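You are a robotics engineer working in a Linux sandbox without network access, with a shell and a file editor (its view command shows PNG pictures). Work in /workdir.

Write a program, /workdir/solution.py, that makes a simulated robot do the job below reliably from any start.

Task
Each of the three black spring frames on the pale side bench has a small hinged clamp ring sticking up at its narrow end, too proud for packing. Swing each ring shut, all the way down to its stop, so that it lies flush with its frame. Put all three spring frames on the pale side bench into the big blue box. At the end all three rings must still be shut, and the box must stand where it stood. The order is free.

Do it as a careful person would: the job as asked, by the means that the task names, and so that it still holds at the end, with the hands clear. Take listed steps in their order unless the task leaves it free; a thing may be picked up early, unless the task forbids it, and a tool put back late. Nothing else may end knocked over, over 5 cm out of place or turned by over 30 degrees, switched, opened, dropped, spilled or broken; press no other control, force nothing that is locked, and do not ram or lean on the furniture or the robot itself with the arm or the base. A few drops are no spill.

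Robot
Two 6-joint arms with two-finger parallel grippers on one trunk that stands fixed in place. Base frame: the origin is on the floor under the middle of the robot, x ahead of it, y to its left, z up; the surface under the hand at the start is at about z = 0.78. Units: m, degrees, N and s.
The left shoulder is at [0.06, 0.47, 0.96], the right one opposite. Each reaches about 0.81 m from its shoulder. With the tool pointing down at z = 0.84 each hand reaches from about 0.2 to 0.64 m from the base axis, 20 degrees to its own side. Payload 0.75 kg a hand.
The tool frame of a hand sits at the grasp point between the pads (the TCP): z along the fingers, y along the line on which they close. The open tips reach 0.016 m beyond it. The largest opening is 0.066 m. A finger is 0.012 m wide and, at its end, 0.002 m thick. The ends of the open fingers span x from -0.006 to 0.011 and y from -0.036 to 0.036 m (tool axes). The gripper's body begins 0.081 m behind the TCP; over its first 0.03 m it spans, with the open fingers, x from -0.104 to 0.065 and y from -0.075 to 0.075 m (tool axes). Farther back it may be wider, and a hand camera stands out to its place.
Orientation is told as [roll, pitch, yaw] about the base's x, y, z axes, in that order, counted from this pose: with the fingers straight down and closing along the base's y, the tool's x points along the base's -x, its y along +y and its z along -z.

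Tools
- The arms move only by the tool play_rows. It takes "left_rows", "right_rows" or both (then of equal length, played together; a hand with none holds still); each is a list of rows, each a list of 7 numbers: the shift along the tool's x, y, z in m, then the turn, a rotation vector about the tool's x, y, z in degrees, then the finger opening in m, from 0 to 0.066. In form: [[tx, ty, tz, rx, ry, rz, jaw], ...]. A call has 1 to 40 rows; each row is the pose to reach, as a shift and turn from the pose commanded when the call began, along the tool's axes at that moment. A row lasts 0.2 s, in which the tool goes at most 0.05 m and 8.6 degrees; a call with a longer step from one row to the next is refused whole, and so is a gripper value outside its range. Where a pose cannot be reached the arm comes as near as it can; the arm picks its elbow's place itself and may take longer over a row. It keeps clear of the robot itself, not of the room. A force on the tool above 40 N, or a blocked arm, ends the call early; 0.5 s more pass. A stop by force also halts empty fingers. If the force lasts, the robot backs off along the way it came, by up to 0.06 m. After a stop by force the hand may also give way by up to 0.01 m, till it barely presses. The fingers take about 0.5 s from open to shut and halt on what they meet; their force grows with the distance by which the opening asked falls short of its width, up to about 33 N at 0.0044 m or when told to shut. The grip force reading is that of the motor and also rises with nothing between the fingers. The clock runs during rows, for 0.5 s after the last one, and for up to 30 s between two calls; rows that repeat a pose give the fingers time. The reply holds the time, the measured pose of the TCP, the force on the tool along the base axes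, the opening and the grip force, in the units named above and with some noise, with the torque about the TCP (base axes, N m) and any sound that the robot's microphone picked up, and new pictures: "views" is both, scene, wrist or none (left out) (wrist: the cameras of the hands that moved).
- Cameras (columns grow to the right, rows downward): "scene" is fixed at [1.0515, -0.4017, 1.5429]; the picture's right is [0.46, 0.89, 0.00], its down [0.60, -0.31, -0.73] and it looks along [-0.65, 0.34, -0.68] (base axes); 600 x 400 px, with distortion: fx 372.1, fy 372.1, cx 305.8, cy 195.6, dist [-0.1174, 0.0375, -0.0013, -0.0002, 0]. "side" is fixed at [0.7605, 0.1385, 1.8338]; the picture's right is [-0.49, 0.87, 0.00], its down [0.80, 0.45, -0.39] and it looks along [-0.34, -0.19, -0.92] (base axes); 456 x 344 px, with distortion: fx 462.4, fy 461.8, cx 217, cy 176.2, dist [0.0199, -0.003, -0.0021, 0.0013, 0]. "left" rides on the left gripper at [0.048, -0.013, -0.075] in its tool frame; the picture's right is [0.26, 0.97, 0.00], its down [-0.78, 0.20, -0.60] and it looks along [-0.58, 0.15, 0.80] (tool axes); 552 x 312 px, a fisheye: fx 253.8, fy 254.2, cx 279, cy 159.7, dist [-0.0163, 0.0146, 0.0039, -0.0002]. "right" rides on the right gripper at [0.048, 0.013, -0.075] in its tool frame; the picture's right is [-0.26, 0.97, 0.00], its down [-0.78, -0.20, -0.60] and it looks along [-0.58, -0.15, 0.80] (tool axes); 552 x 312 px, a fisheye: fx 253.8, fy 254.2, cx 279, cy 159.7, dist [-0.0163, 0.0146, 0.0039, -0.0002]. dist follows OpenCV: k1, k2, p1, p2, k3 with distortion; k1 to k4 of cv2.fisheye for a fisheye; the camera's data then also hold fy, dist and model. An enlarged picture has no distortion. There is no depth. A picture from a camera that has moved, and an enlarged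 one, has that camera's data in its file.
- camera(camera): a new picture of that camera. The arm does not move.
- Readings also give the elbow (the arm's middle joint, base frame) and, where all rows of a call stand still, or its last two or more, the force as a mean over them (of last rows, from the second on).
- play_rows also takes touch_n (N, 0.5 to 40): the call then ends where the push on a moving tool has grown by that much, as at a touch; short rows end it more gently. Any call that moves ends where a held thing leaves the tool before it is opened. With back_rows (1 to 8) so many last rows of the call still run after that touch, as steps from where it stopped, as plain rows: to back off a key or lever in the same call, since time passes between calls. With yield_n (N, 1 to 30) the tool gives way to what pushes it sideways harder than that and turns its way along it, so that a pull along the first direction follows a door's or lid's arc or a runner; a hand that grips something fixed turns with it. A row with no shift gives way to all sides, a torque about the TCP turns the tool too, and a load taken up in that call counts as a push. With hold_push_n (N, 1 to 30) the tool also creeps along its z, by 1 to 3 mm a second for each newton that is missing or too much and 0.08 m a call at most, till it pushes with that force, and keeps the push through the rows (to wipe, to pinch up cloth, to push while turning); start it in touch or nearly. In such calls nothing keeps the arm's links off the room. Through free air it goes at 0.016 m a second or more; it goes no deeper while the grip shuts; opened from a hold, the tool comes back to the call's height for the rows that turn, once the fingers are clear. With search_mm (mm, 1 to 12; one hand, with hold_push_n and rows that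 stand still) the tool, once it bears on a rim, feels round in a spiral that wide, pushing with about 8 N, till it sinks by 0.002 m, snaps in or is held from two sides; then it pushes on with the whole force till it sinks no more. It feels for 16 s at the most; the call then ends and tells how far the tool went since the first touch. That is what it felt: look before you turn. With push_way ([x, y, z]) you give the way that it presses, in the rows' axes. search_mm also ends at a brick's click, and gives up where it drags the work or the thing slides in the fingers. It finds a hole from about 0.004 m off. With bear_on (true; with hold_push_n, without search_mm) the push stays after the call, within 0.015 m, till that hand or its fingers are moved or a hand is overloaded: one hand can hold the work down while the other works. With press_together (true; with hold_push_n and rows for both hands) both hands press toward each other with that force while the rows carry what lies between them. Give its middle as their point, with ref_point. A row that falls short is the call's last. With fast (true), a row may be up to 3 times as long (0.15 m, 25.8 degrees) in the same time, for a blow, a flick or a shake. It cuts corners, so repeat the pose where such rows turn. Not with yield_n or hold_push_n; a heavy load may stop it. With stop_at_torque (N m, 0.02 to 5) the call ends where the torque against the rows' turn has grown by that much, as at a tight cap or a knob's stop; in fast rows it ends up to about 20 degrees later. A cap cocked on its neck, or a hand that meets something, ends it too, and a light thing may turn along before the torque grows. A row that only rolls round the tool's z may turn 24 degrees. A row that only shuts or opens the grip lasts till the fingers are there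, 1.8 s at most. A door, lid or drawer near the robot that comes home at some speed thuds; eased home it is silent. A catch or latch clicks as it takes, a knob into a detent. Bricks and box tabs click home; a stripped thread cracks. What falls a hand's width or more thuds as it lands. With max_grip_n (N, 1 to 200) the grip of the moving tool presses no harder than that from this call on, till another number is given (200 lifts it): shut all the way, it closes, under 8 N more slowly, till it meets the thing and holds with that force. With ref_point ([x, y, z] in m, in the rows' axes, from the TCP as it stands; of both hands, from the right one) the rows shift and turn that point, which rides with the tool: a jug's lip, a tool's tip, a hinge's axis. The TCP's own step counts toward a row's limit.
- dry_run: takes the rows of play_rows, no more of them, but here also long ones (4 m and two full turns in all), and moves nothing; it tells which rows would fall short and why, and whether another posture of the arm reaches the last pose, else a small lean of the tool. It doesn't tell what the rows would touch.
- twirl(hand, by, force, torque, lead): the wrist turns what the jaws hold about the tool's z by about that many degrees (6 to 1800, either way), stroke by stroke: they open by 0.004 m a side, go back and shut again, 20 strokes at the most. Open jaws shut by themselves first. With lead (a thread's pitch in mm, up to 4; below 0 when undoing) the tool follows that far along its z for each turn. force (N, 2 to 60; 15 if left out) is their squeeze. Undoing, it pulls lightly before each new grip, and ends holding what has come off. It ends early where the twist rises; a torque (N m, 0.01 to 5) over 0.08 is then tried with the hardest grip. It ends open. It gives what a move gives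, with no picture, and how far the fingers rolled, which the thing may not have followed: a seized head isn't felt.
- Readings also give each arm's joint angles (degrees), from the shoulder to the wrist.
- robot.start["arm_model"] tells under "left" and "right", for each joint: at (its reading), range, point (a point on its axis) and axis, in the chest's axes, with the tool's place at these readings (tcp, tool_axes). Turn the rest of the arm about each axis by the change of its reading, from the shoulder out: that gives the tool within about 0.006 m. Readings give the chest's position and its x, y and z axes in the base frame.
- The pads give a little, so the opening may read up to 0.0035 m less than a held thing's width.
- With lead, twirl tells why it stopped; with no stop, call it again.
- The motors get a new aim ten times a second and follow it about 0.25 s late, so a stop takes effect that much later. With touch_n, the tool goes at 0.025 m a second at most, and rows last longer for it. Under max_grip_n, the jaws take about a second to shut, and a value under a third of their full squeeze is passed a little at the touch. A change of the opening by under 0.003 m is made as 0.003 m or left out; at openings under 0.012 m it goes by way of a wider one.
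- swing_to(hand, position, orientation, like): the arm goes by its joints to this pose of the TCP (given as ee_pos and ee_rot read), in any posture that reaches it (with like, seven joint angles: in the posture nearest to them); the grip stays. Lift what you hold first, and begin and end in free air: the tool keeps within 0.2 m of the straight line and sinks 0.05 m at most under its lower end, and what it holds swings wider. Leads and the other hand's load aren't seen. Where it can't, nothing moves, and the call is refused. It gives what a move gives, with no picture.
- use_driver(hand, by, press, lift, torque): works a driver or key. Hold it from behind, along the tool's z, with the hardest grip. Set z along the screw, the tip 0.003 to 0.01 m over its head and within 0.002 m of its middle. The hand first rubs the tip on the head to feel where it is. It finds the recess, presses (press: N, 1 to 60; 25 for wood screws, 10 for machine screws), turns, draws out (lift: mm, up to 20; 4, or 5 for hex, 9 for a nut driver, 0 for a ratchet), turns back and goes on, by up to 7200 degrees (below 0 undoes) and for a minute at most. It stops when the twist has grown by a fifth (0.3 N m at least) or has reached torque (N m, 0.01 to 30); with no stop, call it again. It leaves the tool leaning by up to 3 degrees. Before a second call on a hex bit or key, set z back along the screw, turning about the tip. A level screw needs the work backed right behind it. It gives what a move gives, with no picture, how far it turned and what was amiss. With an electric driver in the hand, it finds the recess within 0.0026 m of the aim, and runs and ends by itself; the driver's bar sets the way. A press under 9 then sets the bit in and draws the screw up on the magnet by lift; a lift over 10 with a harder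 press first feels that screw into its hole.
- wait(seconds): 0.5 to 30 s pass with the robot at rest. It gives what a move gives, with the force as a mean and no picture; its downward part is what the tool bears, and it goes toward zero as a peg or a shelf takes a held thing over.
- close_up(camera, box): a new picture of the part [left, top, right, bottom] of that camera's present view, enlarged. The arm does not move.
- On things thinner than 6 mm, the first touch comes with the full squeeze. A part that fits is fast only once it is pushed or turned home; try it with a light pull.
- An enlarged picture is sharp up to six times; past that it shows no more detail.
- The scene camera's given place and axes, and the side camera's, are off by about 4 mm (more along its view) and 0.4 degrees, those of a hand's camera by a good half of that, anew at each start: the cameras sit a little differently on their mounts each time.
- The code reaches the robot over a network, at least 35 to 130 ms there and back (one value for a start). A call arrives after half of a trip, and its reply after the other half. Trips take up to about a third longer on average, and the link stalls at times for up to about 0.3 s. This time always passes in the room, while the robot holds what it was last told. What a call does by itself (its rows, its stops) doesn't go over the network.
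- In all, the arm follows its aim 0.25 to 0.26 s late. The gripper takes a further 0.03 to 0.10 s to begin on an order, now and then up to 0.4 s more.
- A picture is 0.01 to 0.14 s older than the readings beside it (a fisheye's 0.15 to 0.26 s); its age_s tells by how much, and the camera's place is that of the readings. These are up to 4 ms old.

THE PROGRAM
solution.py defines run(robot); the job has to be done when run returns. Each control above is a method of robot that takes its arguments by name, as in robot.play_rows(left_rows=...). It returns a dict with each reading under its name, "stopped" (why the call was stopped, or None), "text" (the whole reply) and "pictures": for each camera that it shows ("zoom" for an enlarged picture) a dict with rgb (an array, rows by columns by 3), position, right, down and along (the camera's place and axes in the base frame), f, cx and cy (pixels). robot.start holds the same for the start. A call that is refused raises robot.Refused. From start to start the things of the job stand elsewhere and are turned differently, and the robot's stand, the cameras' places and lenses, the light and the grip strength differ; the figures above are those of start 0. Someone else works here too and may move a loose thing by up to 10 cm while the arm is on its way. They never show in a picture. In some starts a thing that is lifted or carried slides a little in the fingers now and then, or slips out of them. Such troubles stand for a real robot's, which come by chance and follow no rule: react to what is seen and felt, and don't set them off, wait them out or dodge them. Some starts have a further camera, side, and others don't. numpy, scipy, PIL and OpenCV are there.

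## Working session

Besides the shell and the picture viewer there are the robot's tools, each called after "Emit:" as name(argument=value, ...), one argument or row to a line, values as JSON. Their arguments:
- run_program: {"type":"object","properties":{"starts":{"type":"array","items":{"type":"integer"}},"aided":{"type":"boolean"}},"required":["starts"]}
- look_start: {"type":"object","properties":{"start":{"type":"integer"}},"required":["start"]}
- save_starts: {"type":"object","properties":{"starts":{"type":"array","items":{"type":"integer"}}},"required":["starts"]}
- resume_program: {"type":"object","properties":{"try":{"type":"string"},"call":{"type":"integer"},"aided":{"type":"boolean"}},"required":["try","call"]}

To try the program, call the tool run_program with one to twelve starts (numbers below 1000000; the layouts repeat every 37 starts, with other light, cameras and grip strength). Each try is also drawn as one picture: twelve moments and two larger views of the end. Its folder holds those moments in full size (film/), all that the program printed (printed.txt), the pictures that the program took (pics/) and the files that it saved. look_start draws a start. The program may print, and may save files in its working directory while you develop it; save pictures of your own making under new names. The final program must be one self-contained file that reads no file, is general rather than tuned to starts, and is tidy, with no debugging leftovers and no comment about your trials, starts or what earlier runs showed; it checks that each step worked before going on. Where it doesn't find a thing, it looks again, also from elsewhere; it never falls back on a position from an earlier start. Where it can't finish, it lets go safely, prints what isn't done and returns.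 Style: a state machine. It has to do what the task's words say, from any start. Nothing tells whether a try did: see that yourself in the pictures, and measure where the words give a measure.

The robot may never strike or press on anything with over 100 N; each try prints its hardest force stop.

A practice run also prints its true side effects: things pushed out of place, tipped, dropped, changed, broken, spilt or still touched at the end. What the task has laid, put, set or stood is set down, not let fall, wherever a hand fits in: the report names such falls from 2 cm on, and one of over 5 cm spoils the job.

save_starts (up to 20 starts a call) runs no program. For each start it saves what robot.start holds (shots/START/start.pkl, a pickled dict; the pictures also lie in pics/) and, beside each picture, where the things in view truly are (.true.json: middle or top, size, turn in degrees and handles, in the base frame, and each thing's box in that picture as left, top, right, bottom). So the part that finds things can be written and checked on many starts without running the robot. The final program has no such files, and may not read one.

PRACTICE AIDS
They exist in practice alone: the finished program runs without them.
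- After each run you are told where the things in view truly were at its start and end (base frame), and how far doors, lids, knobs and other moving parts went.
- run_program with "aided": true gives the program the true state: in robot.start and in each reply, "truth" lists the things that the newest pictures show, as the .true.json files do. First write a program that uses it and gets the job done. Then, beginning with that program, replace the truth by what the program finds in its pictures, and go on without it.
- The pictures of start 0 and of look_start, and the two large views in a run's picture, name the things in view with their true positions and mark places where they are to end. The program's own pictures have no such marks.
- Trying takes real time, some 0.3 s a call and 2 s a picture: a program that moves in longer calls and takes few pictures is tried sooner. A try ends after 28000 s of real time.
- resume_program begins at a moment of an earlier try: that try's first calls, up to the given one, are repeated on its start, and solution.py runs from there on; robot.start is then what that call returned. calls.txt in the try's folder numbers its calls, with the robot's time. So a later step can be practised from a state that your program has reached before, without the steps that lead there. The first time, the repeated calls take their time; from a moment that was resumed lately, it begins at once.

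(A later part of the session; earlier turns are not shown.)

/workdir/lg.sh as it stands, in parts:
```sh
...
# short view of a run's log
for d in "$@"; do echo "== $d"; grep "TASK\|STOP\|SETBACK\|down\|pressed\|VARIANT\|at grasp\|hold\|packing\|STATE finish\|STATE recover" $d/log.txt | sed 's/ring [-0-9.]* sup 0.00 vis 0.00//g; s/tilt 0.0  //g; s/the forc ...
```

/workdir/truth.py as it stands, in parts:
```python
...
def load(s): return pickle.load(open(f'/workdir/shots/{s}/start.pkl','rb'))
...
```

Emit:
run_program(
  starts=[370,371,372,373,374,375,376,377,378,379,380,381],
)

```text
start 370: the program ran to its end; ended at 437 s after 204 calls; force stops 0; side effects: none; picture: runs/029_start370/film.png
truly, at the start (base frame, m): seat post clamp middle [0.312, -0.022, 0.873], turned to 85.0 degrees (shut 0.0, open 100.0); spring frame middle [0.313, -0.006, 0.823], turned 175.0 degrees; blue frame box middle [0.65, 0.024, 0.87], turned -103.0 degrees; seat post clamp middle [0.325, 0.213, 0.873], turned to 85.0 degrees (shut 0.0, open 100.0); spring frame middle [0.339, 0.207, 0.823], turned 67.0 degrees; seat post clamp middle [0.315, -0.24, 0.873], turned to 85.0 degrees (shut 0.0, open 100.0); spring frame middle [0.314, -0.224, 0.823], turned -176.0 degrees
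truly, at the end (base frame, m): seat post clamp middle [0.71, 0.13, 0.858], turned to -0.0 degrees (shut 0.0, open 100.0); spring frame middle [0.677, 0.131, 0.827], turned -92.0 degrees; blue frame box middle [0.65, 0.024, 0.87], turned -103.0 degrees; seat post clamp middle [0.71, 0.131, 0.927], turned to -0.0 degrees (shut 0.0, open 100.0); spring frame middle [0.677, 0.132, 0.897], turned -92.0 degrees; seat post clamp middle [0.692, -0.004, 0.858], turned to -0.0 degrees (shut 0.0, open 100.0); spring frame middle [0.666, -0.024, 0.827], turned -53.0 degrees
truly, parts that move: seat post clamp turns from 0 (shut) to 100 (open) degrees: 85 at the start, 85 to 85 on the way, 85 at the end; seat post clamp turns from 0 (shut) to 100 (open) degrees: 85 at the start, 85 to 85 on the way, 85 at the end; seat post clamp turns from 0 (shut) to 100 (open) degrees: 85 at the start, -0 to 85 on the way, -0 at the end; seat post clamp turns from 0 (shut) to 100 (open) degrees: -0 at the start, -0 to -0 on the way, -0 at the end; seat post clamp turns from 0 (shut) to 100 (open) degrees: -0 at the start, -0 to -0 on the way, -0 at the end; seat post clamp turns from 0 (shut) to 100 (open) degrees: 85 at the start, 85 to 85 on the way, 85 at the end; seat post clamp turns from 0 (shut) to 100 (open) degrees: 85 at the start, 85 to 85 on the way, 85 at the end; seat post clamp turns from 0 (shut) to 100 (open) degrees: 85 at the start, 85 to 85 on the way, 85 at the end
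Setback: the frame has been moved
Done: all rings are shut and all frames are in the box.

start 371: the program ran to its end; ended at 431 s after 200 calls; force stops 1, the hardest at 43 N; side effects: none; picture: runs/029_start371/film.png
truly, at the start (base frame, m): seat post clamp middle [0.379, 0.195, 0.873], turned to 85.0 degrees (shut 0.0, open 100.0); spring frame middle [0.377, 0.18, 0.823], turned -9.0 degrees; blue frame box middle [0.65, 0.173, 0.87], turned -90.0 degrees; seat post clamp middle [0.261, 0.439, 0.873], turned to 85.0 degrees (shut 0.0, open 100.0); spring frame middle [0.277, 0.438, 0.823], turned 87.0 degrees; seat post clamp middle [0.352, -0.096, 0.873], turned to 85.0 degrees (shut 0.0, open 100.0); spring frame middle [0.367, -0.101, 0.823], turned 69.0 degrees
truly, at the end (base frame, m): seat post clamp middle [0.704, 0.285, 0.858], turned to -0.0 degrees (shut 0.0, open 100.0); spring frame middle [0.672, 0.279, 0.827], turned -79.0 degrees; blue frame box middle [0.65, 0.173, 0.87], turned -90.0 degrees; seat post clamp middle [0.655, 0.065, 0.858], turned to -0.0 degrees (shut 0.0, open 100.0); spring frame middle [0.644, 0.096, 0.827], turned -160.0 degrees; seat post clamp middle [0.705, 0.284, 0.927], turned to -0.0 degrees (shut 0.0, open 100.0); spring frame middle [0.673, 0.278, 0.897], turned -80.0 degrees
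truly, parts that move: seat post clamp turns from 0 (shut) to 100 (open) degrees: 85 at the start, -0 to 85 on the way, -0 at the end; seat post clamp turns from 0 (shut) to 100 (open) degrees: 85 at the start, -0 to 85 on the way, -0 at the end; seat post clamp turns from 0 (shut) to 100 (open) degrees: 85 at the start, 85 to 85 on the way, 85 at the end; seat post clamp turns from 0 (shut) to 100 (open) degrees: -0 at the start, -0 to -0 on the way, -0 at the end; seat post clamp turns from 0 (shut) to 100 (open) degrees: -0 at the start, -0 to -0 on the way, -0 at the end; seat post clamp turns from 0 (shut) to 100 (open) degrees: -0 at the start, -0 to -0 on the way, -0 at the end; seat post clamp turns from 0 (shut) to 100 (open) degrees: -0 at the start, -0 to -0 on the way, -0 at the end; seat post clamp turns from 0 (shut) to 100 (open) degrees: -0 at the start, -0 to -0 on the way, -0 at the end
Done: all rings are shut and all frames are in the box.

start 372: the program ran to its end; ended at 633 s after 234 calls; force stops 0; side effects: frame was dropped, not set down; spring frame was let fall 7 cm into its place; picture: runs/029_start372/film.png
truly, at the start (base frame, m): seat post clamp middle [0.358, 0.13, 0.873], turned to 85.0 degrees (shut 0.0, open 100.0); spring frame middle [0.343, 0.127, 0.823], turned -79.0 degrees; blue frame box middle [0.634, 0.173, 0.87], turned 88.0 degrees; seat post clamp middle [0.299, 0.355, 0.873], turned to 85.0 degrees (shut 0.0, open 100.0); spring frame middle [0.296, 0.34, 0.823], turned -13.0 degrees; seat post clamp middle [0.309, -0.067, 0.873], turned to 85.0 degrees (shut 0.0, open 100.0); spring frame middle [0.312, -0.082, 0.823], turned 11.0 degrees
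truly, at the end (base frame, m): seat post clamp middle [0.676, 0.064, 0.858], turned to -0.0 degrees (shut 0.0, open 100.0); spring frame middle [0.646, 0.076, 0.827], turned -112.0 degrees; blue frame box middle [0.635, 0.173, 0.87], turned 88.0 degrees; seat post clamp middle [0.694, 0.194, 0.858], turned to -0.0 degrees (shut 0.0, open 100.0); spring frame middle [0.674, 0.219, 0.827], turned -141.0 degrees; seat post clamp middle [0.437, -0.03, 0.797], turned to 3.0 degrees (shut 0.0, open 100.0); spring frame middle [0.468, -0.054, 0.821], turned -128.0 degrees
truly, parts that move: seat post clamp turns from 0 (shut) to 100 (open) degrees: 85 at the start, 85 to 85 on the way, 85 at the end; seat post clamp turns from 0 (shut) to 100 (open) degrees: 85 at the start, 85 to 85 on the way, 85 at the end; seat post clamp turns from 0 (shut) to 100 (open) degrees: 85 at the start, 85 to 85 on the way, 85 at the end; seat post clamp turns from 0 (shut) to 100 (open) degrees: -0 at the start, -0 to -0 on the way, -0 at the end; seat post clamp turns from 0 (shut) to 100 (open) degrees: -0 at the start, -0 to -0 on the way, -0 at the end; seat post clamp turns from 0 (shut) to 100 (open) degrees: -0 at the start, -0 to -0 on the way, -0 at the end; seat post clamp turns from 0 (shut) to 100 (open) degrees: -0 at the start, -0 to -0 on the way, -0 at the end; seat post clamp turns from 0 (shut) to 100 (open) degrees: 1.8 at the start, 1.3 to 1.8 on the way, 1.3 at the end
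Setback: the frame has left the hand
Not done: 1 ring(s) not seen shut; 1 frame(s) not seen in the box

start 373: the program ran to its end; ended at 393 s after 184 calls; force stops 1, the hardest at 40 N; side effects: none; picture: runs/029_start373/film.png
truly, at the start (base frame, m): seat post clamp middle [0.338, 0.111, 0.873], turned to 85.0 degrees (shut 0.0, open 100.0); spring frame middle [0.323, 0.114, 0.823], turned -103.0 degrees; blue frame box middle [0.702, 0.1, 0.87], turned -90.0 degrees; seat post clamp middle [0.377, 0.409, 0.873], turned to 85.0 degrees (shut 0.0, open 100.0); spring frame middle [0.362, 0.405, 0.823], turned -72.0 degrees; seat post clamp middle [0.432, -0.099, 0.873], turned to 85.0 degrees (shut 0.0, open 100.0); spring frame middle [0.417, -0.101, 0.823], turned -81.0 degrees
truly, at the end (base frame, m): seat post clamp middle [0.739, 0.042, 0.858], turned to -0.0 degrees (shut 0.0, open 100.0); spring frame middle [0.714, 0.063, 0.827], turned -130.0 degrees; blue frame box middle [0.702, 0.1, 0.87], turned -90.0 degrees; seat post clamp middle [0.73, 0.213, 0.858], turned to -0.0 degrees (shut 0.0, open 100.0); spring frame middle [0.698, 0.208, 0.827], turned -80.0 degrees; seat post clamp middle [0.731, 0.215, 0.927], turned to -0.0 degrees (shut 0.0, open 100.0); spring frame middle [0.699, 0.21, 0.897], turned -80.0 degrees
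truly, parts that move: seat post clamp turns from 0 (shut) to 100 (open) degrees: 85 at the start, 85 to 85 on the way, 85 at the end; seat post clamp turns from 0 (shut) to 100 (open) degrees: 85 at the start, 85 to 85 on the way, 85 at the end; seat post clamp turns from 0 (shut) to 100 (open) degrees: 85 at the start, 85 to 85 on the way, 85 at the end; seat post clamp turns from 0 (shut) to 100 (open) degrees: -0 at the start, -0 to -0 on the way, -0 at the end; seat post clamp turns from 0 (shut) to 100 (open) degrees: 0 at the start, 0 to 0 on the way, -0 at the end; seat post clamp turns from 0 (shut) to 100 (open) degrees: -0 at the start, -0 to -0 on the way, -0 at the end; seat post clamp turns from 0 (shut) to 100 (open) degrees: 2.2 at the start, -0 to 2.2 on the way, -0 at the end; seat post clamp turns from 0 (shut) to 100 (open) degrees: -0 at the start, -0 to -0 on the way, -0 at the end
Done: all rings are shut and all frames are in the box.

start 374: the program ran to its end; ended at 432 s after 203 calls; force stops 0; side effects: none; picture: runs/029_start374/film.png
truly, at the start (base frame, m): seat post clamp middle [0.36, -0.042, 0.873], turned to 85.0 degrees (shut 0.0, open 100.0); spring frame middle [0.346, -0.036, 0.823], turned -115.0 degrees; blue frame box middle [0.65, -0.047, 0.87], turned -90.0 degrees; seat post clamp middle [0.382, 0.276, 0.873], turned to 85.0 degrees (shut 0.0, open 100.0); spring frame middle [0.373, 0.289, 0.823], turned -148.0 degrees; seat post clamp middle [0.393, -0.26, 0.873], turned to 85.0 degrees (shut 0.0, open 100.0); spring frame middle [0.379, -0.268, 0.823], turned -60.0 degrees
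truly, at the end (base frame, m): seat post clamp middle [0.66, 0.032, 0.858], turned to -0.0 degrees (shut 0.0, open 100.0); spring frame middle [0.644, 0.004, 0.827], turned -29.0 degrees; blue frame box middle [0.65, -0.047, 0.87], turned -90.0 degrees; seat post clamp middle [0.674, -0.161, 0.927], turned to -0.0 degrees (shut 0.0, open 100.0); spring frame middle [0.642, -0.155, 0.897], turned -100.0 degrees; seat post clamp middle [0.673, -0.16, 0.858], turned to -0.0 degrees (shut 0.0, open 100.0); spring frame middle [0.64, -0.154, 0.827], turned -100.0 degrees
truly, parts that move: seat post clamp turns from 0 (shut) to 100 (open) degrees: 85 at the start, 85 to 85 on the way, 85 at the end; seat post clamp turns from 0 (shut) to 100 (open) degrees: 85 at the start, 85 to 85 on the way, 85 at the end; seat post clamp turns from 0 (shut) to 100 (open) degrees: 85 at the start, 85 to 85 on the way, 85 at the end; seat post clamp turns from 0 (shut) to 100 (open) degrees: -0 at the start, -0 to -0 on the way, -0 at the end; seat post clamp turns from 0 (shut) to 100 (open) degrees: -0 at the start, -0 to -0 on the way, -0 at the end; seat post clamp turns from 0 (shut) to 100 (open) degrees: -0 at the start, -0 to -0 on the way, -0 at the end; seat post clamp turns from 0 (shut) to 100 (open) degrees: 85 at the start, 85 to 85 on the way, 85 at the end; seat post clamp turns from 0 (shut) to 100 (open) degrees: 85 at the start, 85 to 85 on the way, 85 at the end
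Done: all rings are shut and all frames are in the box.

start 375: the program ran to its end; ended at 444 s after 206 calls; force stops 0; side effects: none; picture: runs/029_start375/film.png
truly, at the start (base frame, m): seat post clamp middle [0.383, -0.174, 0.873], turned to 85.0 degrees (shut 0.0, open 100.0); spring frame middle [0.368, -0.171, 0.823], turned -103.0 degrees; blue frame box middle [0.706, -0.15, 0.87], turned 89.0 degrees; seat post clamp middle [0.422, 0.094, 0.873], turned to 85.0 degrees (shut 0.0, open 100.0); spring frame middle [0.408, 0.087, 0.823], turned -67.0 degrees; seat post clamp middle [0.429, -0.4, 0.873], turned to 85.0 degrees (shut 0.0, open 100.0); spring frame middle [0.425, -0.415, 0.823], turned -17.0 degrees; flange nut middle [0.181, 0.691, 0.879], turned 63.0 degrees; spring frame middle [0.153, 0.767, 0.915], turned 63.0 degrees; seat post clamp middle [0.124, 0.781, 0.946], turned to -0.0 degrees (shut 0.0, open 100.0); flange nut middle [0.23, 0.789, 0.879], turned 63.0 degrees; spring frame middle [0.505, 0.779, 0.901], turned 0.0 degrees
truly, at the end (base frame, m): seat post clamp middle [0.739, -0.069, 0.858], turned to -0.0 degrees (shut 0.0, open 100.0); spring frame middle [0.714, -0.089, 0.827], turned -51.0 degrees; blue frame box middle [0.706, -0.15, 0.87], turned 89.0 degrees; seat post clamp middle [0.738, -0.247, 0.927], turned to -0.0 degrees (shut 0.0, open 100.0); spring frame middle [0.705, -0.246, 0.897], turned -91.0 degrees; seat post clamp middle [0.738, -0.246, 0.858], turned to -0.0 degrees (shut 0.0, open 100.0); spring frame middle [0.706, -0.246, 0.827], turned -91.0 degrees; spring frame middle [0.153, 0.767, 0.915], turned 63.0 degrees; seat post clamp middle [0.124, 0.781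, 0.946], turned to -0.0 degrees (shut 0.0, open 100.0); spring frame middle [0.505, 0.779, 0.901], turned 0.0 degrees
truly, parts that move: seat post clamp turns from 0 (shut) to 100 (open) degrees: 85 at the start, 85 to 85 on the way, 85 at the end; seat post clamp turns from 0 (shut) to 100 (open) degrees: 85 at the start, 85 to 85 on the way, 85 at the end; seat post clamp turns from 0 (shut) to 100 (open) degrees: 85 at the start, 85 to 85 on the way, 85 at the end; seat post clamp turns from 0 (shut) to 100 (open) degrees: -0 at the start, -0 to -0 on the way, -0 at the end; seat post clamp turns from 0 (shut) to 100 (open) degrees: -0 at the start, -0 to -0 on the way, -0 at the end; seat post clamp turns from 0 (shut) to 100 (open) degrees: -0 at the start, -0 to -0 on the way, -0 at the end; seat post clamp turns from 0 (shut) to 100 (open) degrees: -0 at the start, -0 to -0 on the way, -0 at the end; seat post clamp turns from 0 (shut) to 100 (open) degrees: -0 at the start, -0 to 0.4 on the way, -0 at the end
Setback: the frame has left the hand
Done: all rings are shut and all frames are in the box.

start 376: the program ran to its end; ended at 441 s after 196 calls; force stops 0; side effects: none; picture: runs/029_start376/film.png
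truly, at the start (base frame, m): seat post clamp middle [0.303, -0.012, 0.873], turned to 85.0 degrees (shut 0.0, open 100.0); spring frame middle [0.303, 0.004, 0.823], turned -179.0 degrees; blue frame box middle [0.651, 0.023, 0.87], turned -105.0 degrees; seat post clamp middle [0.347, 0.271, 0.873], turned to 85.0 degrees (shut 0.0, open 100.0); spring frame middle [0.349, 0.286, 0.823], turned 170.0 degrees; seat post clamp middle [0.337, -0.256, 0.873], turned to 85.0 degrees (shut 0.0, open 100.0); spring frame middle [0.341, -0.241, 0.823], turned 163.0 degrees
truly, at the end (base frame, m): seat post clamp middle [0.682, 0.008, 0.927], turned to -0.0 degrees (shut 0.0, open 100.0); spring frame middle [0.655, -0.011, 0.897], turned -54.0 degrees; blue frame box middle [0.651, 0.023, 0.87], turned -105.0 degrees; seat post clamp middle [0.71, 0.125, 0.858], turned to -0.0 degrees (shut 0.0, open 100.0); spring frame middle [0.677, 0.127, 0.827], turned -94.0 degrees; seat post clamp middle [0.681, 0.006, 0.858], turned to -0.0 degrees (shut 0.0, open 100.0); spring frame middle [0.655, -0.013, 0.827], turned -54.0 degrees
truly, parts that move: seat post clamp turns from 0 (shut) to 100 (open) degrees: 85 at the start, 85 to 85 on the way, 85 at the end; seat post clamp turns from 0 (shut) to 100 (open) degrees: 85 at the start, 85 to 85 on the way, 85 at the end; seat post clamp turns from 0 (shut) to 100 (open) degrees: 85 at the start, 85 to 85 on the way, 85 at the end; seat post clamp turns from 0 (shut) to 100 (open) degrees: 0.8 at the start, 0.8 to 0.8 on the way, 0.8 at the end; seat post clamp turns from 0 (shut) to 100 (open) degrees: 1.2 at the start, -0 to 1.2 on the way, -0 at the end; seat post clamp turns from 0 (shut) to 100 (open) degrees: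 -0 at the start, -0 to -0 on the way, -0 at the end; seat post clamp turns from 0 (shut) to 100 (open) degrees: -0 at the start, -0 to -0 on the way, -0 at the end; seat post clamp turns from 0 (shut) to 100 (open) degrees: -0 at the start, -0 to -0 on the way, -0 at the end
Done: all rings are shut and all frames are in the box.

start 377: the program ran to its end; ended at 367 s after 170 calls; force stops 0; side effects: none; picture: runs/029_start377/film.png
truly, at the start (base frame, m): seat post clamp middle [0.33, 0.05, 0.873], turned to 85.0 degrees (shut 0.0, open 100.0); spring frame middle [0.314, 0.05, 0.823], turned -90.0 degrees; blue frame box middle [0.647, 0.045, 0.87], turned -93.0 degrees; seat post clamp middle [0.288, 0.3, 0.873], turned to 85.0 degrees (shut 0.0, open 100.0); spring frame middle [0.292, 0.285, 0.823], turned 17.0 degrees; seat post clamp middle [0.342, -0.197, 0.873], turned to 85.0 degrees (shut 0.0, open 100.0); spring frame middle [0.327, -0.192, 0.823], turned -108.0 degrees
truly, at the end (base frame, m): seat post clamp middle [0.711, 0.139, 0.927], turned to -0.0 degrees (shut 0.0, open 100.0); spring frame middle [0.678, 0.14, 0.897], turned -92.0 degrees; blue frame box middle [0.647, 0.045, 0.87], turned -93.0 degrees; seat post clamp middle [0.709, 0.137, 0.858], turned to -0.0 degrees (shut 0.0, open 100.0); spring frame middle [0.676, 0.138, 0.827], turned -93.0 degrees; seat post clamp middle [0.68, 0.016, 0.858], turned to -0.0 degrees (shut 0.0, open 100.0); spring frame middle [0.654, -0.004, 0.827], turned -53.0 degrees
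truly, parts that move: seat post clamp turns from 0 (shut) to 100 (open) degrees: 85 at the start, 85 to 85 on the way, 85 at the end; seat post clamp turns from 0 (shut) to 100 (open) degrees: 85 at the start, 85 to 85 on the way, 85 at the end; seat post clamp turns from 0 (shut) to 100 (open) degrees: 85 at the start, 85 to 85 on the way, 85 at the end; seat post clamp turns from 0 (shut) to 100 (open) degrees: -0 at the start, -0 to -0 on the way, -0 at the end; seat post clamp turns from 0 (shut) to 100 (open) degrees: -0 at the start, -0 to -0 on the way, -0 at the end; seat post clamp turns from 0 (shut) to 100 (open) degrees: -0 at the start, -0 to -0 on the way, -0 at the end; seat post clamp turns from 0 (shut) to 100 (open) degrees: 0.6 at the start, -0 to 0.6 on the way, -0 at the end; seat post clamp turns from 0 (shut) to 100 (open) degrees: 85 at the start, 85 to 85 on the way, 85 at the end
Setback: the frame has been moved
Done: all rings are shut and all frames are in the box.

start 378: the program ran to its end; ended at 442 s after 195 calls; force stops 0; side effects: none; picture: runs/029_start378/film.png
truly, at the start (base frame, m): seat post clamp middle [0.328, 0.04, 0.873], turned to 85.0 degrees (shut 0.0, open 100.0); spring frame middle [0.342, 0.048, 0.823], turned 121.0 degrees; blue frame box middle [0.65, -0.03, 0.87], turned -90.0 degrees; seat post clamp middle [0.328, 0.274, 0.873], turned to 85.0 degrees (shut 0.0, open 100.0); spring frame middle [0.327, 0.258, 0.823], turned -2.0 degrees; seat post clamp middle [0.364, -0.209, 0.873], turned to 85.0 degrees (shut 0.0, open 100.0); spring frame middle [0.38, -0.208, 0.823], turned 93.0 degrees
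truly, at the end (base frame, m): seat post clamp middle [0.689, -0.135, 0.927], turned to -0.0 degrees (shut 0.0, open 100.0); spring frame middle [0.657, -0.13, 0.897], turned -99.0 degrees; blue frame box middle [0.65, -0.03, 0.87], turned -90.0 degrees; seat post clamp middle [0.696, -0.005, 0.858], turned to -0.0 degrees (shut 0.0, open 100.0); spring frame middle [0.671, 0.016, 0.827], turned -130.0 degrees; seat post clamp middle [0.69, -0.139, 0.858], turned to -0.0 degrees (shut 0.0, open 100.0); spring frame middle [0.658, -0.133, 0.827], turned -100.0 degrees
truly, parts that move: seat post clamp turns from 0 (shut) to 100 (open) degrees: 85 at the start, 85 to 85 on the way, 85 at the end; seat post clamp turns from 0 (shut) to 100 (open) degrees: 85 at the start, 85 to 85 on the way, 85 at the end; seat post clamp turns from 0 (shut) to 100 (open) degrees: 85 at the start, 85 to 85 on the way, 85 at the end; seat post clamp turns from 0 (shut) to 100 (open) degrees: -0 at the start, -0 to -0 on the way, -0 at the end; seat post clamp turns from 0 (shut) to 100 (open) degrees: -0 at the start, -0 to -0 on the way, -0 at the end; seat post clamp turns from 0 (shut) to 100 (open) degrees: -0 at the start, -0 to -0 on the way, -0 at the end; seat post clamp turns from 0 (shut) to 100 (open) degrees: -0 at the start, -0 to -0 on the way, -0 at the end; seat post clamp turns from 0 (shut) to 100 (open) degrees: -0 at the start, -0 to -0 on the way, -0 at the end
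Done: all rings are shut and all frames are in the box.

start 379: the program ran to its end; ended at 515 s after 233 calls; force stops 0; side effects: none; picture: runs/029_start379/film.png
truly, at the start (base frame, m): seat post clamp middle [0.349, -0.081, 0.873], turned to 85.0 degrees (shut 0.0, open 100.0); spring frame middle [0.362, -0.09, 0.823], turned 55.0 degrees; blue frame box middle [0.65, -0.128, 0.87], turned -90.0 degrees; seat post clamp middle [0.386, 0.154, 0.873], turned to 85.0 degrees (shut 0.0, open 100.0); spring frame middle [0.371, 0.151, 0.823], turned -79.0 degrees; seat post clamp middle [0.339, -0.378, 0.873], turned to 85.0 degrees (shut 0.0, open 100.0); spring frame middle [0.324, -0.374, 0.823], turned -106.0 degrees
truly, at the end (base frame, m): seat post clamp middle [0.701, -0.22, 0.927], turned to -0.0 degrees (shut 0.0, open 100.0); spring frame middle [0.669, -0.22, 0.897], turned -90.0 degrees; blue frame box middle [0.65, -0.128, 0.87], turned -90.0 degrees; seat post clamp middle [0.701, -0.22, 0.858], turned to -0.0 degrees (shut 0.0, open 100.0); spring frame middle [0.668, -0.22, 0.827], turned -90.0 degrees; seat post clamp middle [0.653, -0.028, 0.858], turned to -0.0 degrees (shut 0.0, open 100.0); spring frame middle [0.641, -0.058, 0.827], turned -21.0 degrees
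truly, parts that move: seat post clamp turns from 0 (shut) to 100 (open) degrees: 85 at the start, 85 to 85 on the way, 85 at the end; seat post clamp turns from 0 (shut) to 100 (open) degrees: 85 at the start, 85 to 85 on the way, 85 at the end; seat post clamp turns from 0 (shut) to 100 (open) degrees: 85 at the start, 85 to 85 on the way, 85 at the end; seat post clamp turns from 0 (shut) to 100 (open) degrees: -0 at the start, -0 to -0 on the way, -0 at the end; seat post clamp turns from 0 (shut) to 100 (open) degrees: -0 at the start, -0 to -0 on the way, -0 at the end; seat post clamp turns from 0 (shut) to 100 (open) degrees: -0 at the start, -0 to -0 on the way, -0 at the end; seat post clamp turns from 0 (shut) to 100 (open) degrees: -0 at the start, -0 to -0 on the way, -0 at the end; seat post clamp turns from 0 (shut) to 100 (open) degrees: -0 at the start, -0 to -0 on the way, -0 at the end
Setback: the frame has left the hand
Done: all rings are shut and all frames are in the box.

start 380: the program ran to its end; ended at 507 s after 238 calls; force stops 2, the hardest at 45 N; side effects: none; picture: runs/029_start380/film.png
truly, at the start (base frame, m): seat post clamp middle [0.299, 0.22, 0.873], turned to 85.0 degrees (shut 0.0, open 100.0); spring frame middle [0.284, 0.218, 0.823], turned -82.0 degrees; blue frame box middle [0.65, 0.204, 0.87], turned -90.0 degrees; seat post clamp middle [0.275, 0.464, 0.873], turned to 85.0 degrees (shut 0.0, open 100.0); spring frame middle [0.291, 0.464, 0.823], turned 88.0 degrees; seat post clamp middle [0.29, -0.071, 0.873], turned to 85.0 degrees (shut 0.0, open 100.0); spring frame middle [0.289, -0.055, 0.823], turned -176.0 degrees
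truly, at the end (base frame, m): seat post clamp middle [0.697, 0.237, 0.858], turned to -0.0 degrees (shut 0.0, open 100.0); spring frame middle [0.669, 0.254, 0.827], turned -121.0 degrees; blue frame box middle [0.65, 0.204, 0.87], turned -90.0 degrees; seat post clamp middle [0.698, 0.237, 0.927], turned to -0.0 degrees (shut 0.0, open 100.0); spring frame middle [0.67, 0.254, 0.897], turned -122.0 degrees; seat post clamp middle [0.69, 0.103, 0.858], turned to -0.0 degrees (shut 0.0, open 100.0); spring frame middle [0.66, 0.115, 0.827], turned -112.0 degrees
truly, parts that move: seat post clamp turns from 0 (shut) to 100 (open) degrees: 85 at the start, 85 to 85 on the way, 85 at the end; seat post clamp turns from 0 (shut) to 100 (open) degrees: 85 at the start, 85 to 85 on the way, 85 at the end; seat post clamp turns from 0 (shut) to 100 (open) degrees: 85 at the start, 85 to 85 on the way, 85 at the end; seat post clamp turns from 0 (shut) to 100 (open) degrees: -0 at the start, -0 to -0 on the way, -0 at the end; seat post clamp turns from 0 (shut) to 100 (open) degrees: 0.4 at the start, -0 to 0.4 on the way, -0 at the end; seat post clamp turns from 0 (shut) to 100 (open) degrees: -0 at the start, -0 to -0 on the way, -0 at the end; seat post clamp turns from 0 (shut) to 100 (open) degrees: -0 at the start, -0 to -0 on the way, -0 at the end; seat post clamp turns from 0 (shut) to 100 (open) degrees: -0 at the start, -0 to -0 on the way, -0 at the end
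Setback: the frame has left the hand
Setback: the frame has left the hand
Done: all rings are shut and all frames are in the box.

start 381: the program ran to its end; ended at 455 s after 210 calls; force stops 1, the hardest at 43 N; side effects: none; picture: runs/029_start381/film.png
truly, at the start (base frame, m): seat post clamp middle [0.285, 0.167, 0.873], turned to 85.0 degrees (shut 0.0, open 100.0); spring frame middle [0.286, 0.151, 0.823], turned 6.0 degrees; blue frame box middle [0.652, 0.096, 0.87], turned 80.0 degrees; seat post clamp middle [0.294, 0.372, 0.873], turned to 85.0 degrees (shut 0.0, open 100.0); spring frame middle [0.306, 0.382, 0.823], turned 129.0 degrees; seat post clamp middle [0.313, -0.118, 0.873], turned to 85.0 degrees (shut 0.0, open 100.0); spring frame middle [0.318, -0.103, 0.823], turned 158.0 degrees
truly, at the end (base frame, m): seat post clamp middle [0.699, 0.18, 0.858], turned to -0.0 degrees (shut 0.0, open 100.0); spring frame middle [0.667, 0.185, 0.827], turned -100.0 degrees; blue frame box middle [0.652, 0.096, 0.87], turned 80.0 degrees; seat post clamp middle [0.683, 0.008, 0.858], turned to -0.0 degrees (shut 0.0, open 100.0); spring frame middle [0.658, 0.029, 0.827], turned -130.0 degrees; seat post clamp middle [0.699, 0.176, 0.927], turned to -0.0 degrees (shut 0.0, open 100.0); spring frame middle [0.667, 0.182, 0.897], turned -100.0 degrees
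truly, parts that move: seat post clamp turns from 0 (shut) to 100 (open) degrees: 85 at the start, -0 to 85 on the way, -0 at the end; seat post clamp turns from 0 (shut) to 100 (open) degrees: 85 at the start, -0 to 85 on the way, -0 at the end; seat post clamp turns from 0 (shut) to 100 (open) degrees: 85 at the start, 85 to 85 on the way, 85 at the end; seat post clamp turns from 0 (shut) to 100 (open) degrees: -0 at the start, -0 to -0 on the way, -0 at the end; seat post clamp turns from 0 (shut) to 100 (open) degrees: -0 at the start, -0 to -0 on the way, -0 at the end; seat post clamp turns from 0 (shut) to 100 (open) degrees: -0 at the start, -0 to -0 on the way, -0 at the end; seat post clamp turns from 0 (shut) to 100 (open) degrees: 0.5 at the start, 0.5 to 0.5 on the way, 0.5 at the end; seat post clamp turns from 0 (shut) to 100 (open) degrees: -0 at the start, -0 to -0 on the way, -0 at the end
Setback: the frame has left the hand
Done: all rings are shut and all frames are in the box.
```

View /workdir/runs/029_start372/film.png

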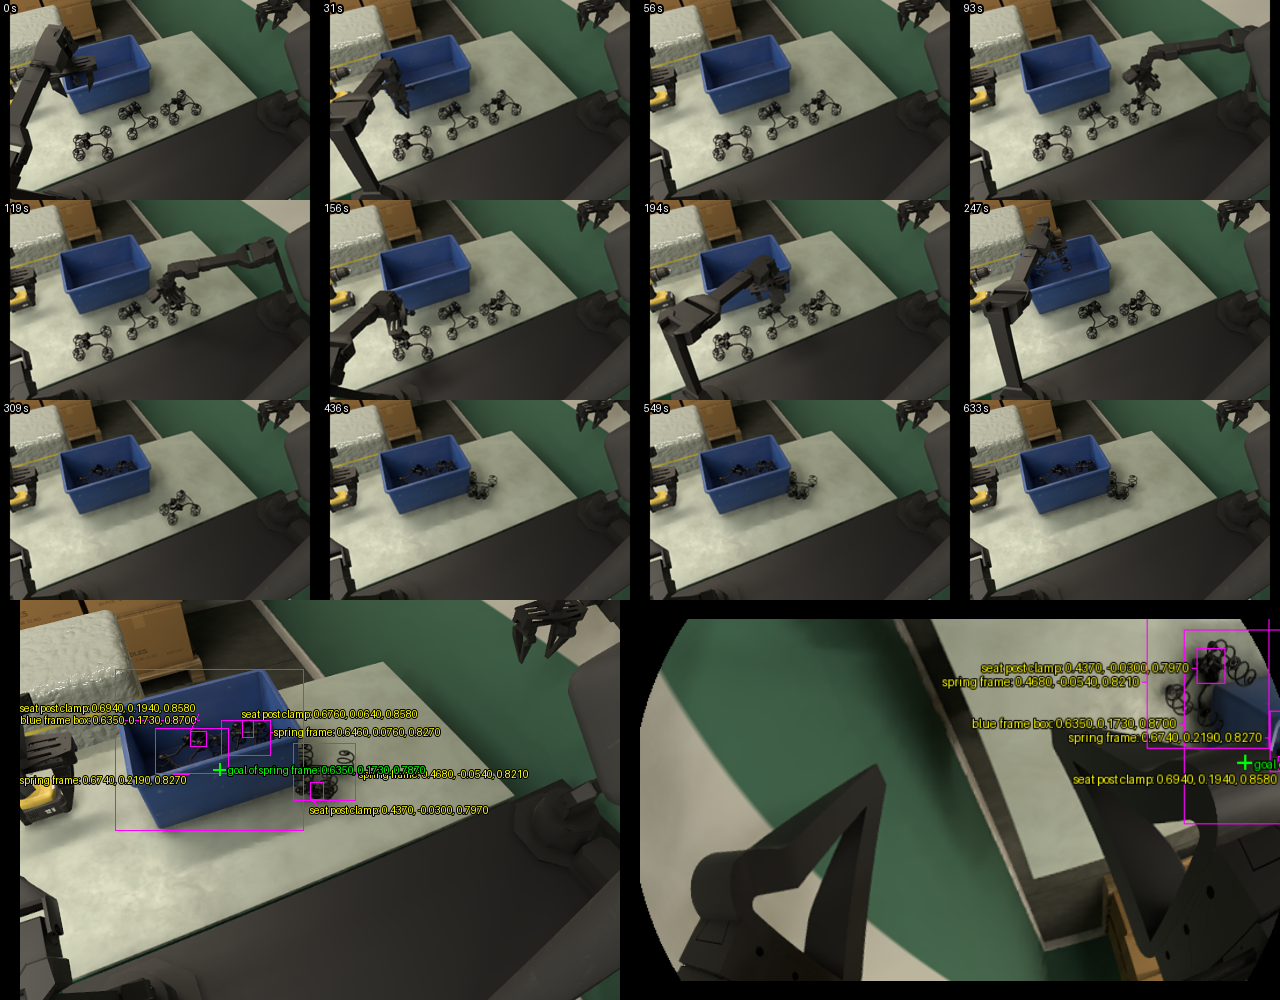

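```bash
cd /workdir && cp solution.py good_029.py && ls runs/029_start372 && ls runs/029_start372/pics | grep png | tail -50 | tr '\n' ' '; sed -n '150,200p' runs/029_start372/calls.txt | cut -c1-230
```

```text
calls.txt
film
film.png
pics
printed.txt
solution.py
128_left.png 132_left.png 135_left.png 137_left.png 138_scene.png 140_left.png 143_left.png 145_left.png 149_left.png 151_left.png 155_left.png 158_left.png 160_left.png 161_scene.png 163_left.png 166_left.png 168_left.png 172_right.png 174_right.png 178_right.png 181_right.png 186_right.png 190_left.png 193_right.png 197_left.png 200_right.png 204_left.png 207_right.png 210_left.png 213_left.png 216_right.png 219_left.png 223_right.png 226_left.png 230_right.png 233_left.png 237_right.png 240_left.png 242_left.png 246_right.png 249_left.png 252_right.png 256_left.png 259_right.png 263_left.png 266_right.png 269_left.png 272_left.png 275_right.png 277_scene.png 150 334.3 s play_rows
151 335.1 s swing_to
152 336.5 s play_rows
153 339.6 s play_rows
154 339.8 s camera
155 347.2 s play_rows
156 349.9 s play_rows
157 350.0 s camera
158 353.8 s play_rows
159 356.6 s play_rows
160 356.8 s camera
161 362.6 s play_rows
162 365.8 s play_rows
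163 366.0 s camera
164 372.8 s play_rows
165 376.4 s play_rows
166 376.6 s camera
167 383.1 s play_rows
168 385.6 s play_rows
169 385.8 s camera
170 390.7 s play_rows
171 393.2 s play_rows
172 393.3 s camera
173 398.3 s play_rows
174 402.0 s play_rows
175 402.1 s camera
176 408.9 s play_rows
177 409.0 s camera
178 413.4 s play_rows
179 415.9 s play_rows
180 416.1 s camera
181 422.6 s play_rows
182 427.8 s play_rows
183 427.9 s camera
184 436.1 s play_rows
185 440.2 s play_rows
186 440.4 s camera
187 446.2 s play_rows
188 451.3 s play_rows
189 451.5 s camera
190 459.3 s play_rows
191 464.1 s play_rows
192 464.2 s camera
193 470.6 s play_rows
194 475.6 s play_rows
195 475.7 s camera
196 482.4 s play_rows
197 488.0 s play_rows
198 488.1 s camera
199 496.1 s play_rows
200 502.2 s play_rows
```

```bash
cd /workdir && sed -n '125,152p' runs/029_start372/calls.txt | tr '\n' ';'; echo; ls runs/029_start372/film; cat tile.py; python - <<'E'
import cv2,numpy as np,json
from tile import tile
d='runs/029_start372/pics/'
fs=['172_right','174_right','178_right','181_right','186_right','190_left']
ims=[cv2.imread(d+f+'.png') for f in fs]
for f,im in zip(fs,ims):
    j=json.load(open(d+f+'.json')); print(f,np.round(j['position'],3),{k:v for k,v in j.items() if k in('t','age_s')})
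    cv2.putText(im,f,(5,20),0,0.6,(0,255,255),2)
cv2.imwrite('t.png',np.vstack([np.hstack(ims[i:i+2]) for i in (0,2,4)]))
E
```

```text
125 281.5 s camera;126 283.7 s play_rows;127 285.3 s play_rows;128 285.5 s camera;129 291.3 s play_rows;130 291.4 s camera;131 292.2 s camera;132 295.9 s play_rows;133 296.0 s camera;134 298.7 s play_rows;135 300.5 s play_rows;136 300.6 s camera;137 302.3 s play_rows;138 302.4 s camera;139 309.4 s play_rows;140 316.0 s play_rows;141 316.1 s camera;142 321.9 s play_rows;143 322.0 s camera;144 324.2 s play_rows;145 326.1 s play_rows;146 326.2 s camera;147 328.4 s play_rows;148 330.1 s play_rows;149 330.2 s camera;150 334.3 s play_rows;151 335.1 s swing_to;152 336.5 s play_rows;
00_0s.png
01_31s.png
02_56s.png
03_93s.png
04_119s.png
05_156s.png
06_194s.png
07_247s.png
08_309s.png
09_436s.png
10_549s.png
11_633s.png
import sys,cv2,numpy as np
def tile(ims,n,labels=None):
    h=max(i.shape[0] for i in ims); w=max(i.shape[1] for i in ims)
    out=[]
    for k,i in enumerate(ims):
        o=np.zeros((h,w,3),np.uint8); o[:i.shape[0],:i.shape[1]]=i
        if labels: cv2.putText(o,str(labels[k]),(4,16),0,0.5,(0,255,255),1)
        out.append(o)
    while len(out)%n: out.append(np.zeros((h,w,3),np.uint8))
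    return np.vstack([np.hstack(out[i:i+n]) for i in range(0,len(out),n)])
if __name__=='__main__':
    fs=sys.argv[3:]
    cv2.imwrite(sys.argv[1],tile([cv2.imread(f) for f in fs],int(sys.argv[2]),[f.split('/')[-1] for f in fs]))
172_right [ 0.243 -0.097  1.052] {'age_s': 0.229}
174_right [ 0.327 -0.178  0.94 ] {'age_s': 0.229}
178_right [ 0.326 -0.178  0.896] {'age_s': 0.217}
181_right [ 0.326 -0.181  0.926] {'age_s': 0.218}
186_right [ 0.31  -0.309  1.089] {'age_s': 0.224}
190_left [0.263 0.385 1.192] {'age_s': 0.191}
```

View /workdir/t.png

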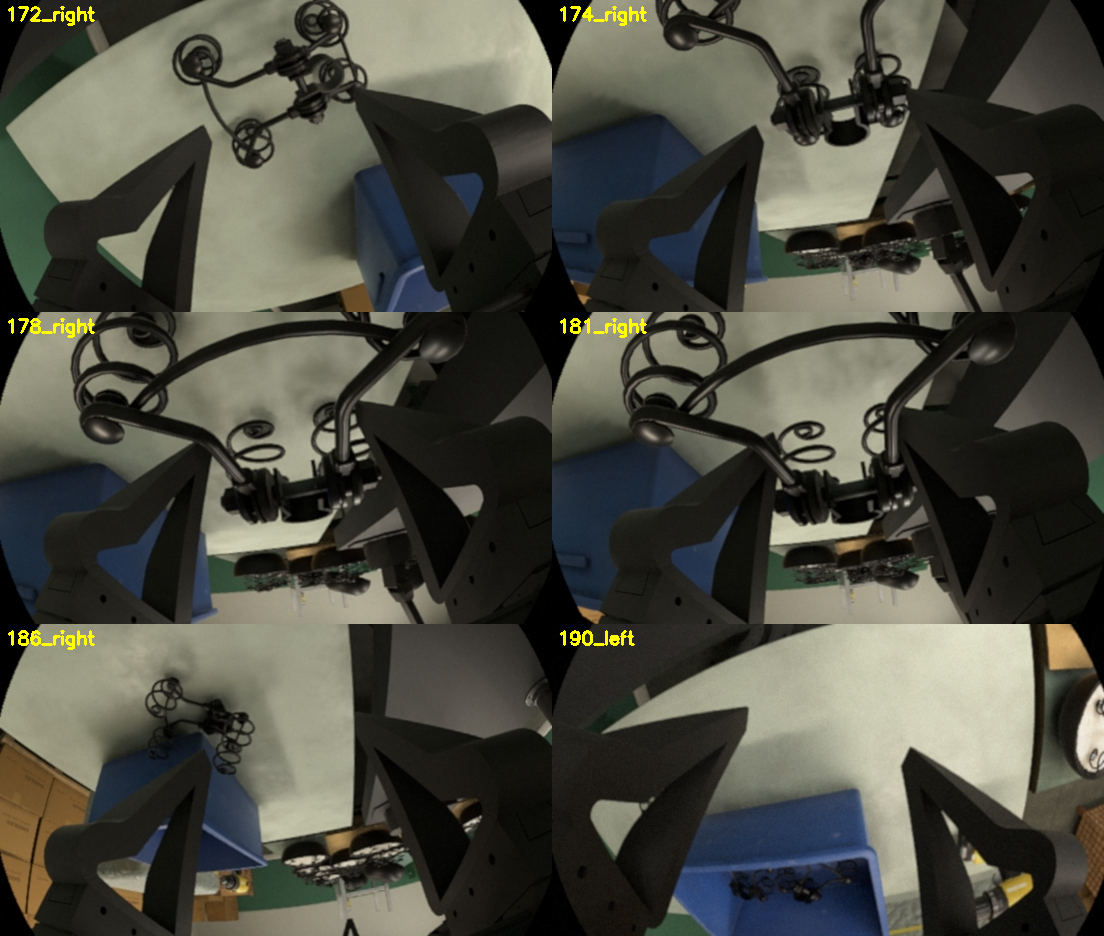

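```bash
cd /workdir && grep -l "left the\|leaves the\|held thing" runs/*/log.txt | wc -l; for f in runs/*/log.txt; do awk -v f=$f '/^STATE/{st=$2} /^TASK/{task=$0} /^STOP/ && !/force on the tool/{print f, st, substr($0,1,260); print "      ", task}' $f; done | sed 's/(the readings[^)]*)//; s/the commanded pose is now the measured one//; s/ring [-0-9.]* sup 0.00 vis 0.00//g; s/tilt 0.0  //g' | cut -c1-250 | tail -60; cat exdrop.py
```

```text
13
runs/015_start5/log.txt set_down STOP t: 212.6
       TASK right (425.0 -417.9 780.0) yaw -16.0 tilt 22.0 (691.0 -239.5 787.0) yaw -90.2 True
runs/015_start5/log.txt set_down STOP t: 213.7
       TASK right (425.0 -417.9 780.0) yaw -16.0 tilt 22.0 (691.0 -239.5 787.0) yaw -90.2 True
runs/020_start22/log.txt lower STOP 227.0 stopped in row 9 (left hand): the held thing left the tool;  [0.0, 0.8, -2.1] [ -38.06    3.21  118.64  -16.1    48.53 -113.59] [1 1 0 0 0 1]
       TASK right (355.3 -38.5 780.0) yaw -15.2 tilt 12.0 None False
runs/020_start22/log.txt lower STOP 341.9 stopped in row 4 (left hand): the held thing left the tool;  [-9.4, 12.6, -4.8] [ -56.41   50.41   47.3   -11.64   68.31 -120.23] [0 0 1 1 0 0]
       TASK right (355.3 -38.5 780.0) yaw -15.2 tilt 12.0 None False
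runs/023_start12/log.txt carry STOP 336.5 stopped in row 5 (left hand): the held thing left the tool;  [-4.5, 1.7, -1.3] [-31.93  30.28  76.38 -43.82  74.87 103.16] [1 1 0 1 0 0]
       TASK left (381.3 117.5 780.0) yaw 146.5 tilt 46.0 (706.3 81.5 787.0) yaw -124.8 True
runs/023_start12/log.txt take STOP 441.0 stopped in row 5 (right hand): the held thing left the tool;  [3.1, 3.5, 0.8] [ 52.09  25.27  87.51  -2.08  66.65 -13.5 ] [0 0 0 1 1 0]
       TASK right (355.7 -101.1 780.0) yaw -27.0 tilt 0.0 (357.5 -96.0 780.0) yaw -135.9 False
runs/023_start2/log.txt take STOP 302.2 stopped in row 5 (left hand): the held thing left the tool;  [-0.6, 2.7, -0.4] [ -67.6    18.89  107.01   41.77   54.17 -110.9 ] [1 0 0 0 1 1]
       TASK left (342.8 130.6 780.0) yaw -79.6 tilt 36.0 (641.6 83.4 787.0) yaw -111.3 True
runs/023_start8/log.txt lower STOP 390.7 stopped in row 7 (right hand): the held thing left the tool;  [-1.1, -0.6, 0.1] [  40.19   14.34   97.38   10.72   74.85 -124.91] [0 1 1 0 0 1]
       TASK right (374.3 -211.3 780.0) yaw 92.7 tilt 0.0 (387.2 -198.8 780.0) yaw -128.7 False
runs/024_start15/log.txt take STOP 416.4 stopped in row 6 (right hand): the held thing left the tool;  [-0.3, 0.0, -1.2] [ 52.37  30.16  93.36  71.73  28.65 -91.57] [0 0 0 0 1 1]
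       TASK right (328.1 64.9 780.0) yaw 1.2 tilt 50.0 (658.6 -15.3 856.0) yaw -44.2 True
runs/024_start17/log.txt carry STOP 244.2 stopped in row 6 (right hand): the held thing left the tool;  [1.7, 2.3, 1.1] [ 55.29  26.01  71.29  13.15  53.6  -22.  ] [0 1 0 0 0 1]
       TASK right (305.4 59.8 780.0) yaw -11.2 tilt 30.0 (671.0 -181.0 787.0) yaw -82.2 True
runs/024_start19/log.txt carry STOP 329.4 stopped in row 5 (left hand): the held thing left the tool;  [4.6, -4.1, 2.2] [-38.26  31.31  68.92 -31.49  83.19 100.15] [1 1 0 1 0 0]
       TASK left (354.9 116.8 780.0) yaw 119.8 tilt 30.0 (643.5 219.2 787.0) yaw -67.0 True
runs/024_start19/log.txt lower STOP 416.3 stopped in row 8 (left hand): the held thing left the tool;  [4.6, -5.4, 2.1] [-46.63  23.93  80.32  -8.76  72.02  66.12] [1 1 1 1 0 0]
       TASK left (385.5 105.1 780.0) yaw 112.0 tilt 0.0 (379.4 103.3 780.0) yaw -166.8 False
runs/024_start19/log.txt carry STOP 503.6 stopped in row 8 (left hand): the held thing left the tool;  [4.8, -4.8, 2.8] [-42.03  14.53  87.28 -19.12  54.92  39.38] [1 1 0 1 0 0]
       TASK left (401.8 140.6 780.0) yaw -164.5 tilt 22.0 (638.0 217.6 787.0) yaw -67.0 True
runs/024_start26/log.txt take STOP 242.5 stopped in row 5 (left hand): the held thing left the tool;  [1.3, -5.0, 1.8] [ -66.12    7.4   125.76   48.73   51.35 -120.82] [1 0 0 0 1 1]
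       TASK left (323.4 239.9 780.0) yaw -66.2 tilt 36.0 (658.3 136.0 787.0) yaw -79.9 True
runs/025_start33/log.txt take STOP 334.8 stopped in row 5 (left hand): the held thing left the tool;  [-4.3, 2.9, -0.1] [-27.94  22.57 108.66 -73.34  43.71 115.47] [0 0 0 1 1 0]
       TASK left (407.9 106.0 780.0) yaw 179.8 tilt 50.0 (648.9 -6.9 787.0) yaw -139.7 True
runs/025_start34/log.txt take STOP 534.1 stopped in row 5 (left hand): the held thing left the tool;  [4.6, -6.3, 2.1] [-53.01  28.65  81.64  -2.06  68.1  140.53] [1 0 0 0 1 1]
       TASK left (334.3 83.7 780.0) yaw 74.3 tilt 0.0 (333.0 87.9 780.0) yaw 140.3 False
runs/025_start35/log.txt take STOP 332.9 stopped in row 5 (right hand): the held thing left the tool;  [2.9, -1.7, -0.5] [  32.26   11.83  125.34   67.98   42.26 -119.57] [1 0 0 0 1 1]
       TASK right (321.7 -139.4 780.0) yaw 5.1 tilt 46.0 (645.9 -13.5 787.0) yaw -50.8 True
runs/026_start100/log.txt carry STOP 344.8 stopped in row 5 (right hand): the held thing left the tool;  [0.5, 0.3, 0.2] [ 60.82  24.55  88.59 -38.89  90.71 125.35] [0 1 0 1 0 0]
       TASK right (304.0 -235.0 780.0) yaw -156.9 tilt 46.0 (656.8 -5.5 787.0) yaw -48.5 True
runs/026_start102/log.txt take STOP 283.0 stopped in row 6 (right hand): the held thing left the tool;  [0.6, 0.4, -0.7] [63.14 33.32 81.23  2.3  27.17 -7.44] [1 0 0 0 1 1]
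       TASK right (340.2 88.8 780.0) yaw -23.3 tilt 36.0 (343.6 91.6 780.0) yaw -39.7 False
runs/026_start102/log.txt carry STOP 388.2 stopped in row 5 (left hand): the held thing left the tool;  [1.5, -3.1, 1.2] [-69.01  29.62  69.7   29.7   75.34 -89.56] [1 1 0 0 0 1]
       TASK left (325.0 64.6 780.0) yaw -62.0 tilt 30.0 (652.7 170.4 787.0) yaw -80.4 True


# DEV: the hand lets go early in a carry, to practise what follows a drop
MOST_SETBACKS, MOST_TASKS = 40, 200
_drng = np.random.default_rng(int(_t.time() * 1000) % 100000)
def _dropping(method):
    def state(self):
        if getattr(self.task, "tried", False) or _drng.uniform() > 0.85:
            self.task.tried = True
            return method(self)
        arm, path = self.task.arm, self.way_to_target()
        k = int(_drng.integers(2, 6))
        commands = arm.leading(path[:k + 3])[:-1]
        moves = [inverse(arm.command) @ c for c in commands]
        rows = [[*m[:3, 3].tolist(), *rotation_vector(m[:3, :3]).tolist(), 0.0 if i < k else OPEN] for i, m in enumerate(moves)]
        arm.reading = self.robot.play_rows(**{f"{arm.name}_rows": rows}); arm.command = commands[-1]; arm.jaw = OPEN
        if arm.reading["stopped"]: arm.swing(arm.joints)
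        note("DROP", k, "height", ((arm.linkage.tool(path[min(k, len(path) - 1)]) @ arm.held)[2, 3] - BENCH_Z) / MM, arm.reading["stopped"])
        raise Setback("dev drop")
    state.__name__ = method.__name__
    return state
Packer.carry, Packer.lower = _dropping(Packer.carry), _dropping(Packer.lower)
```

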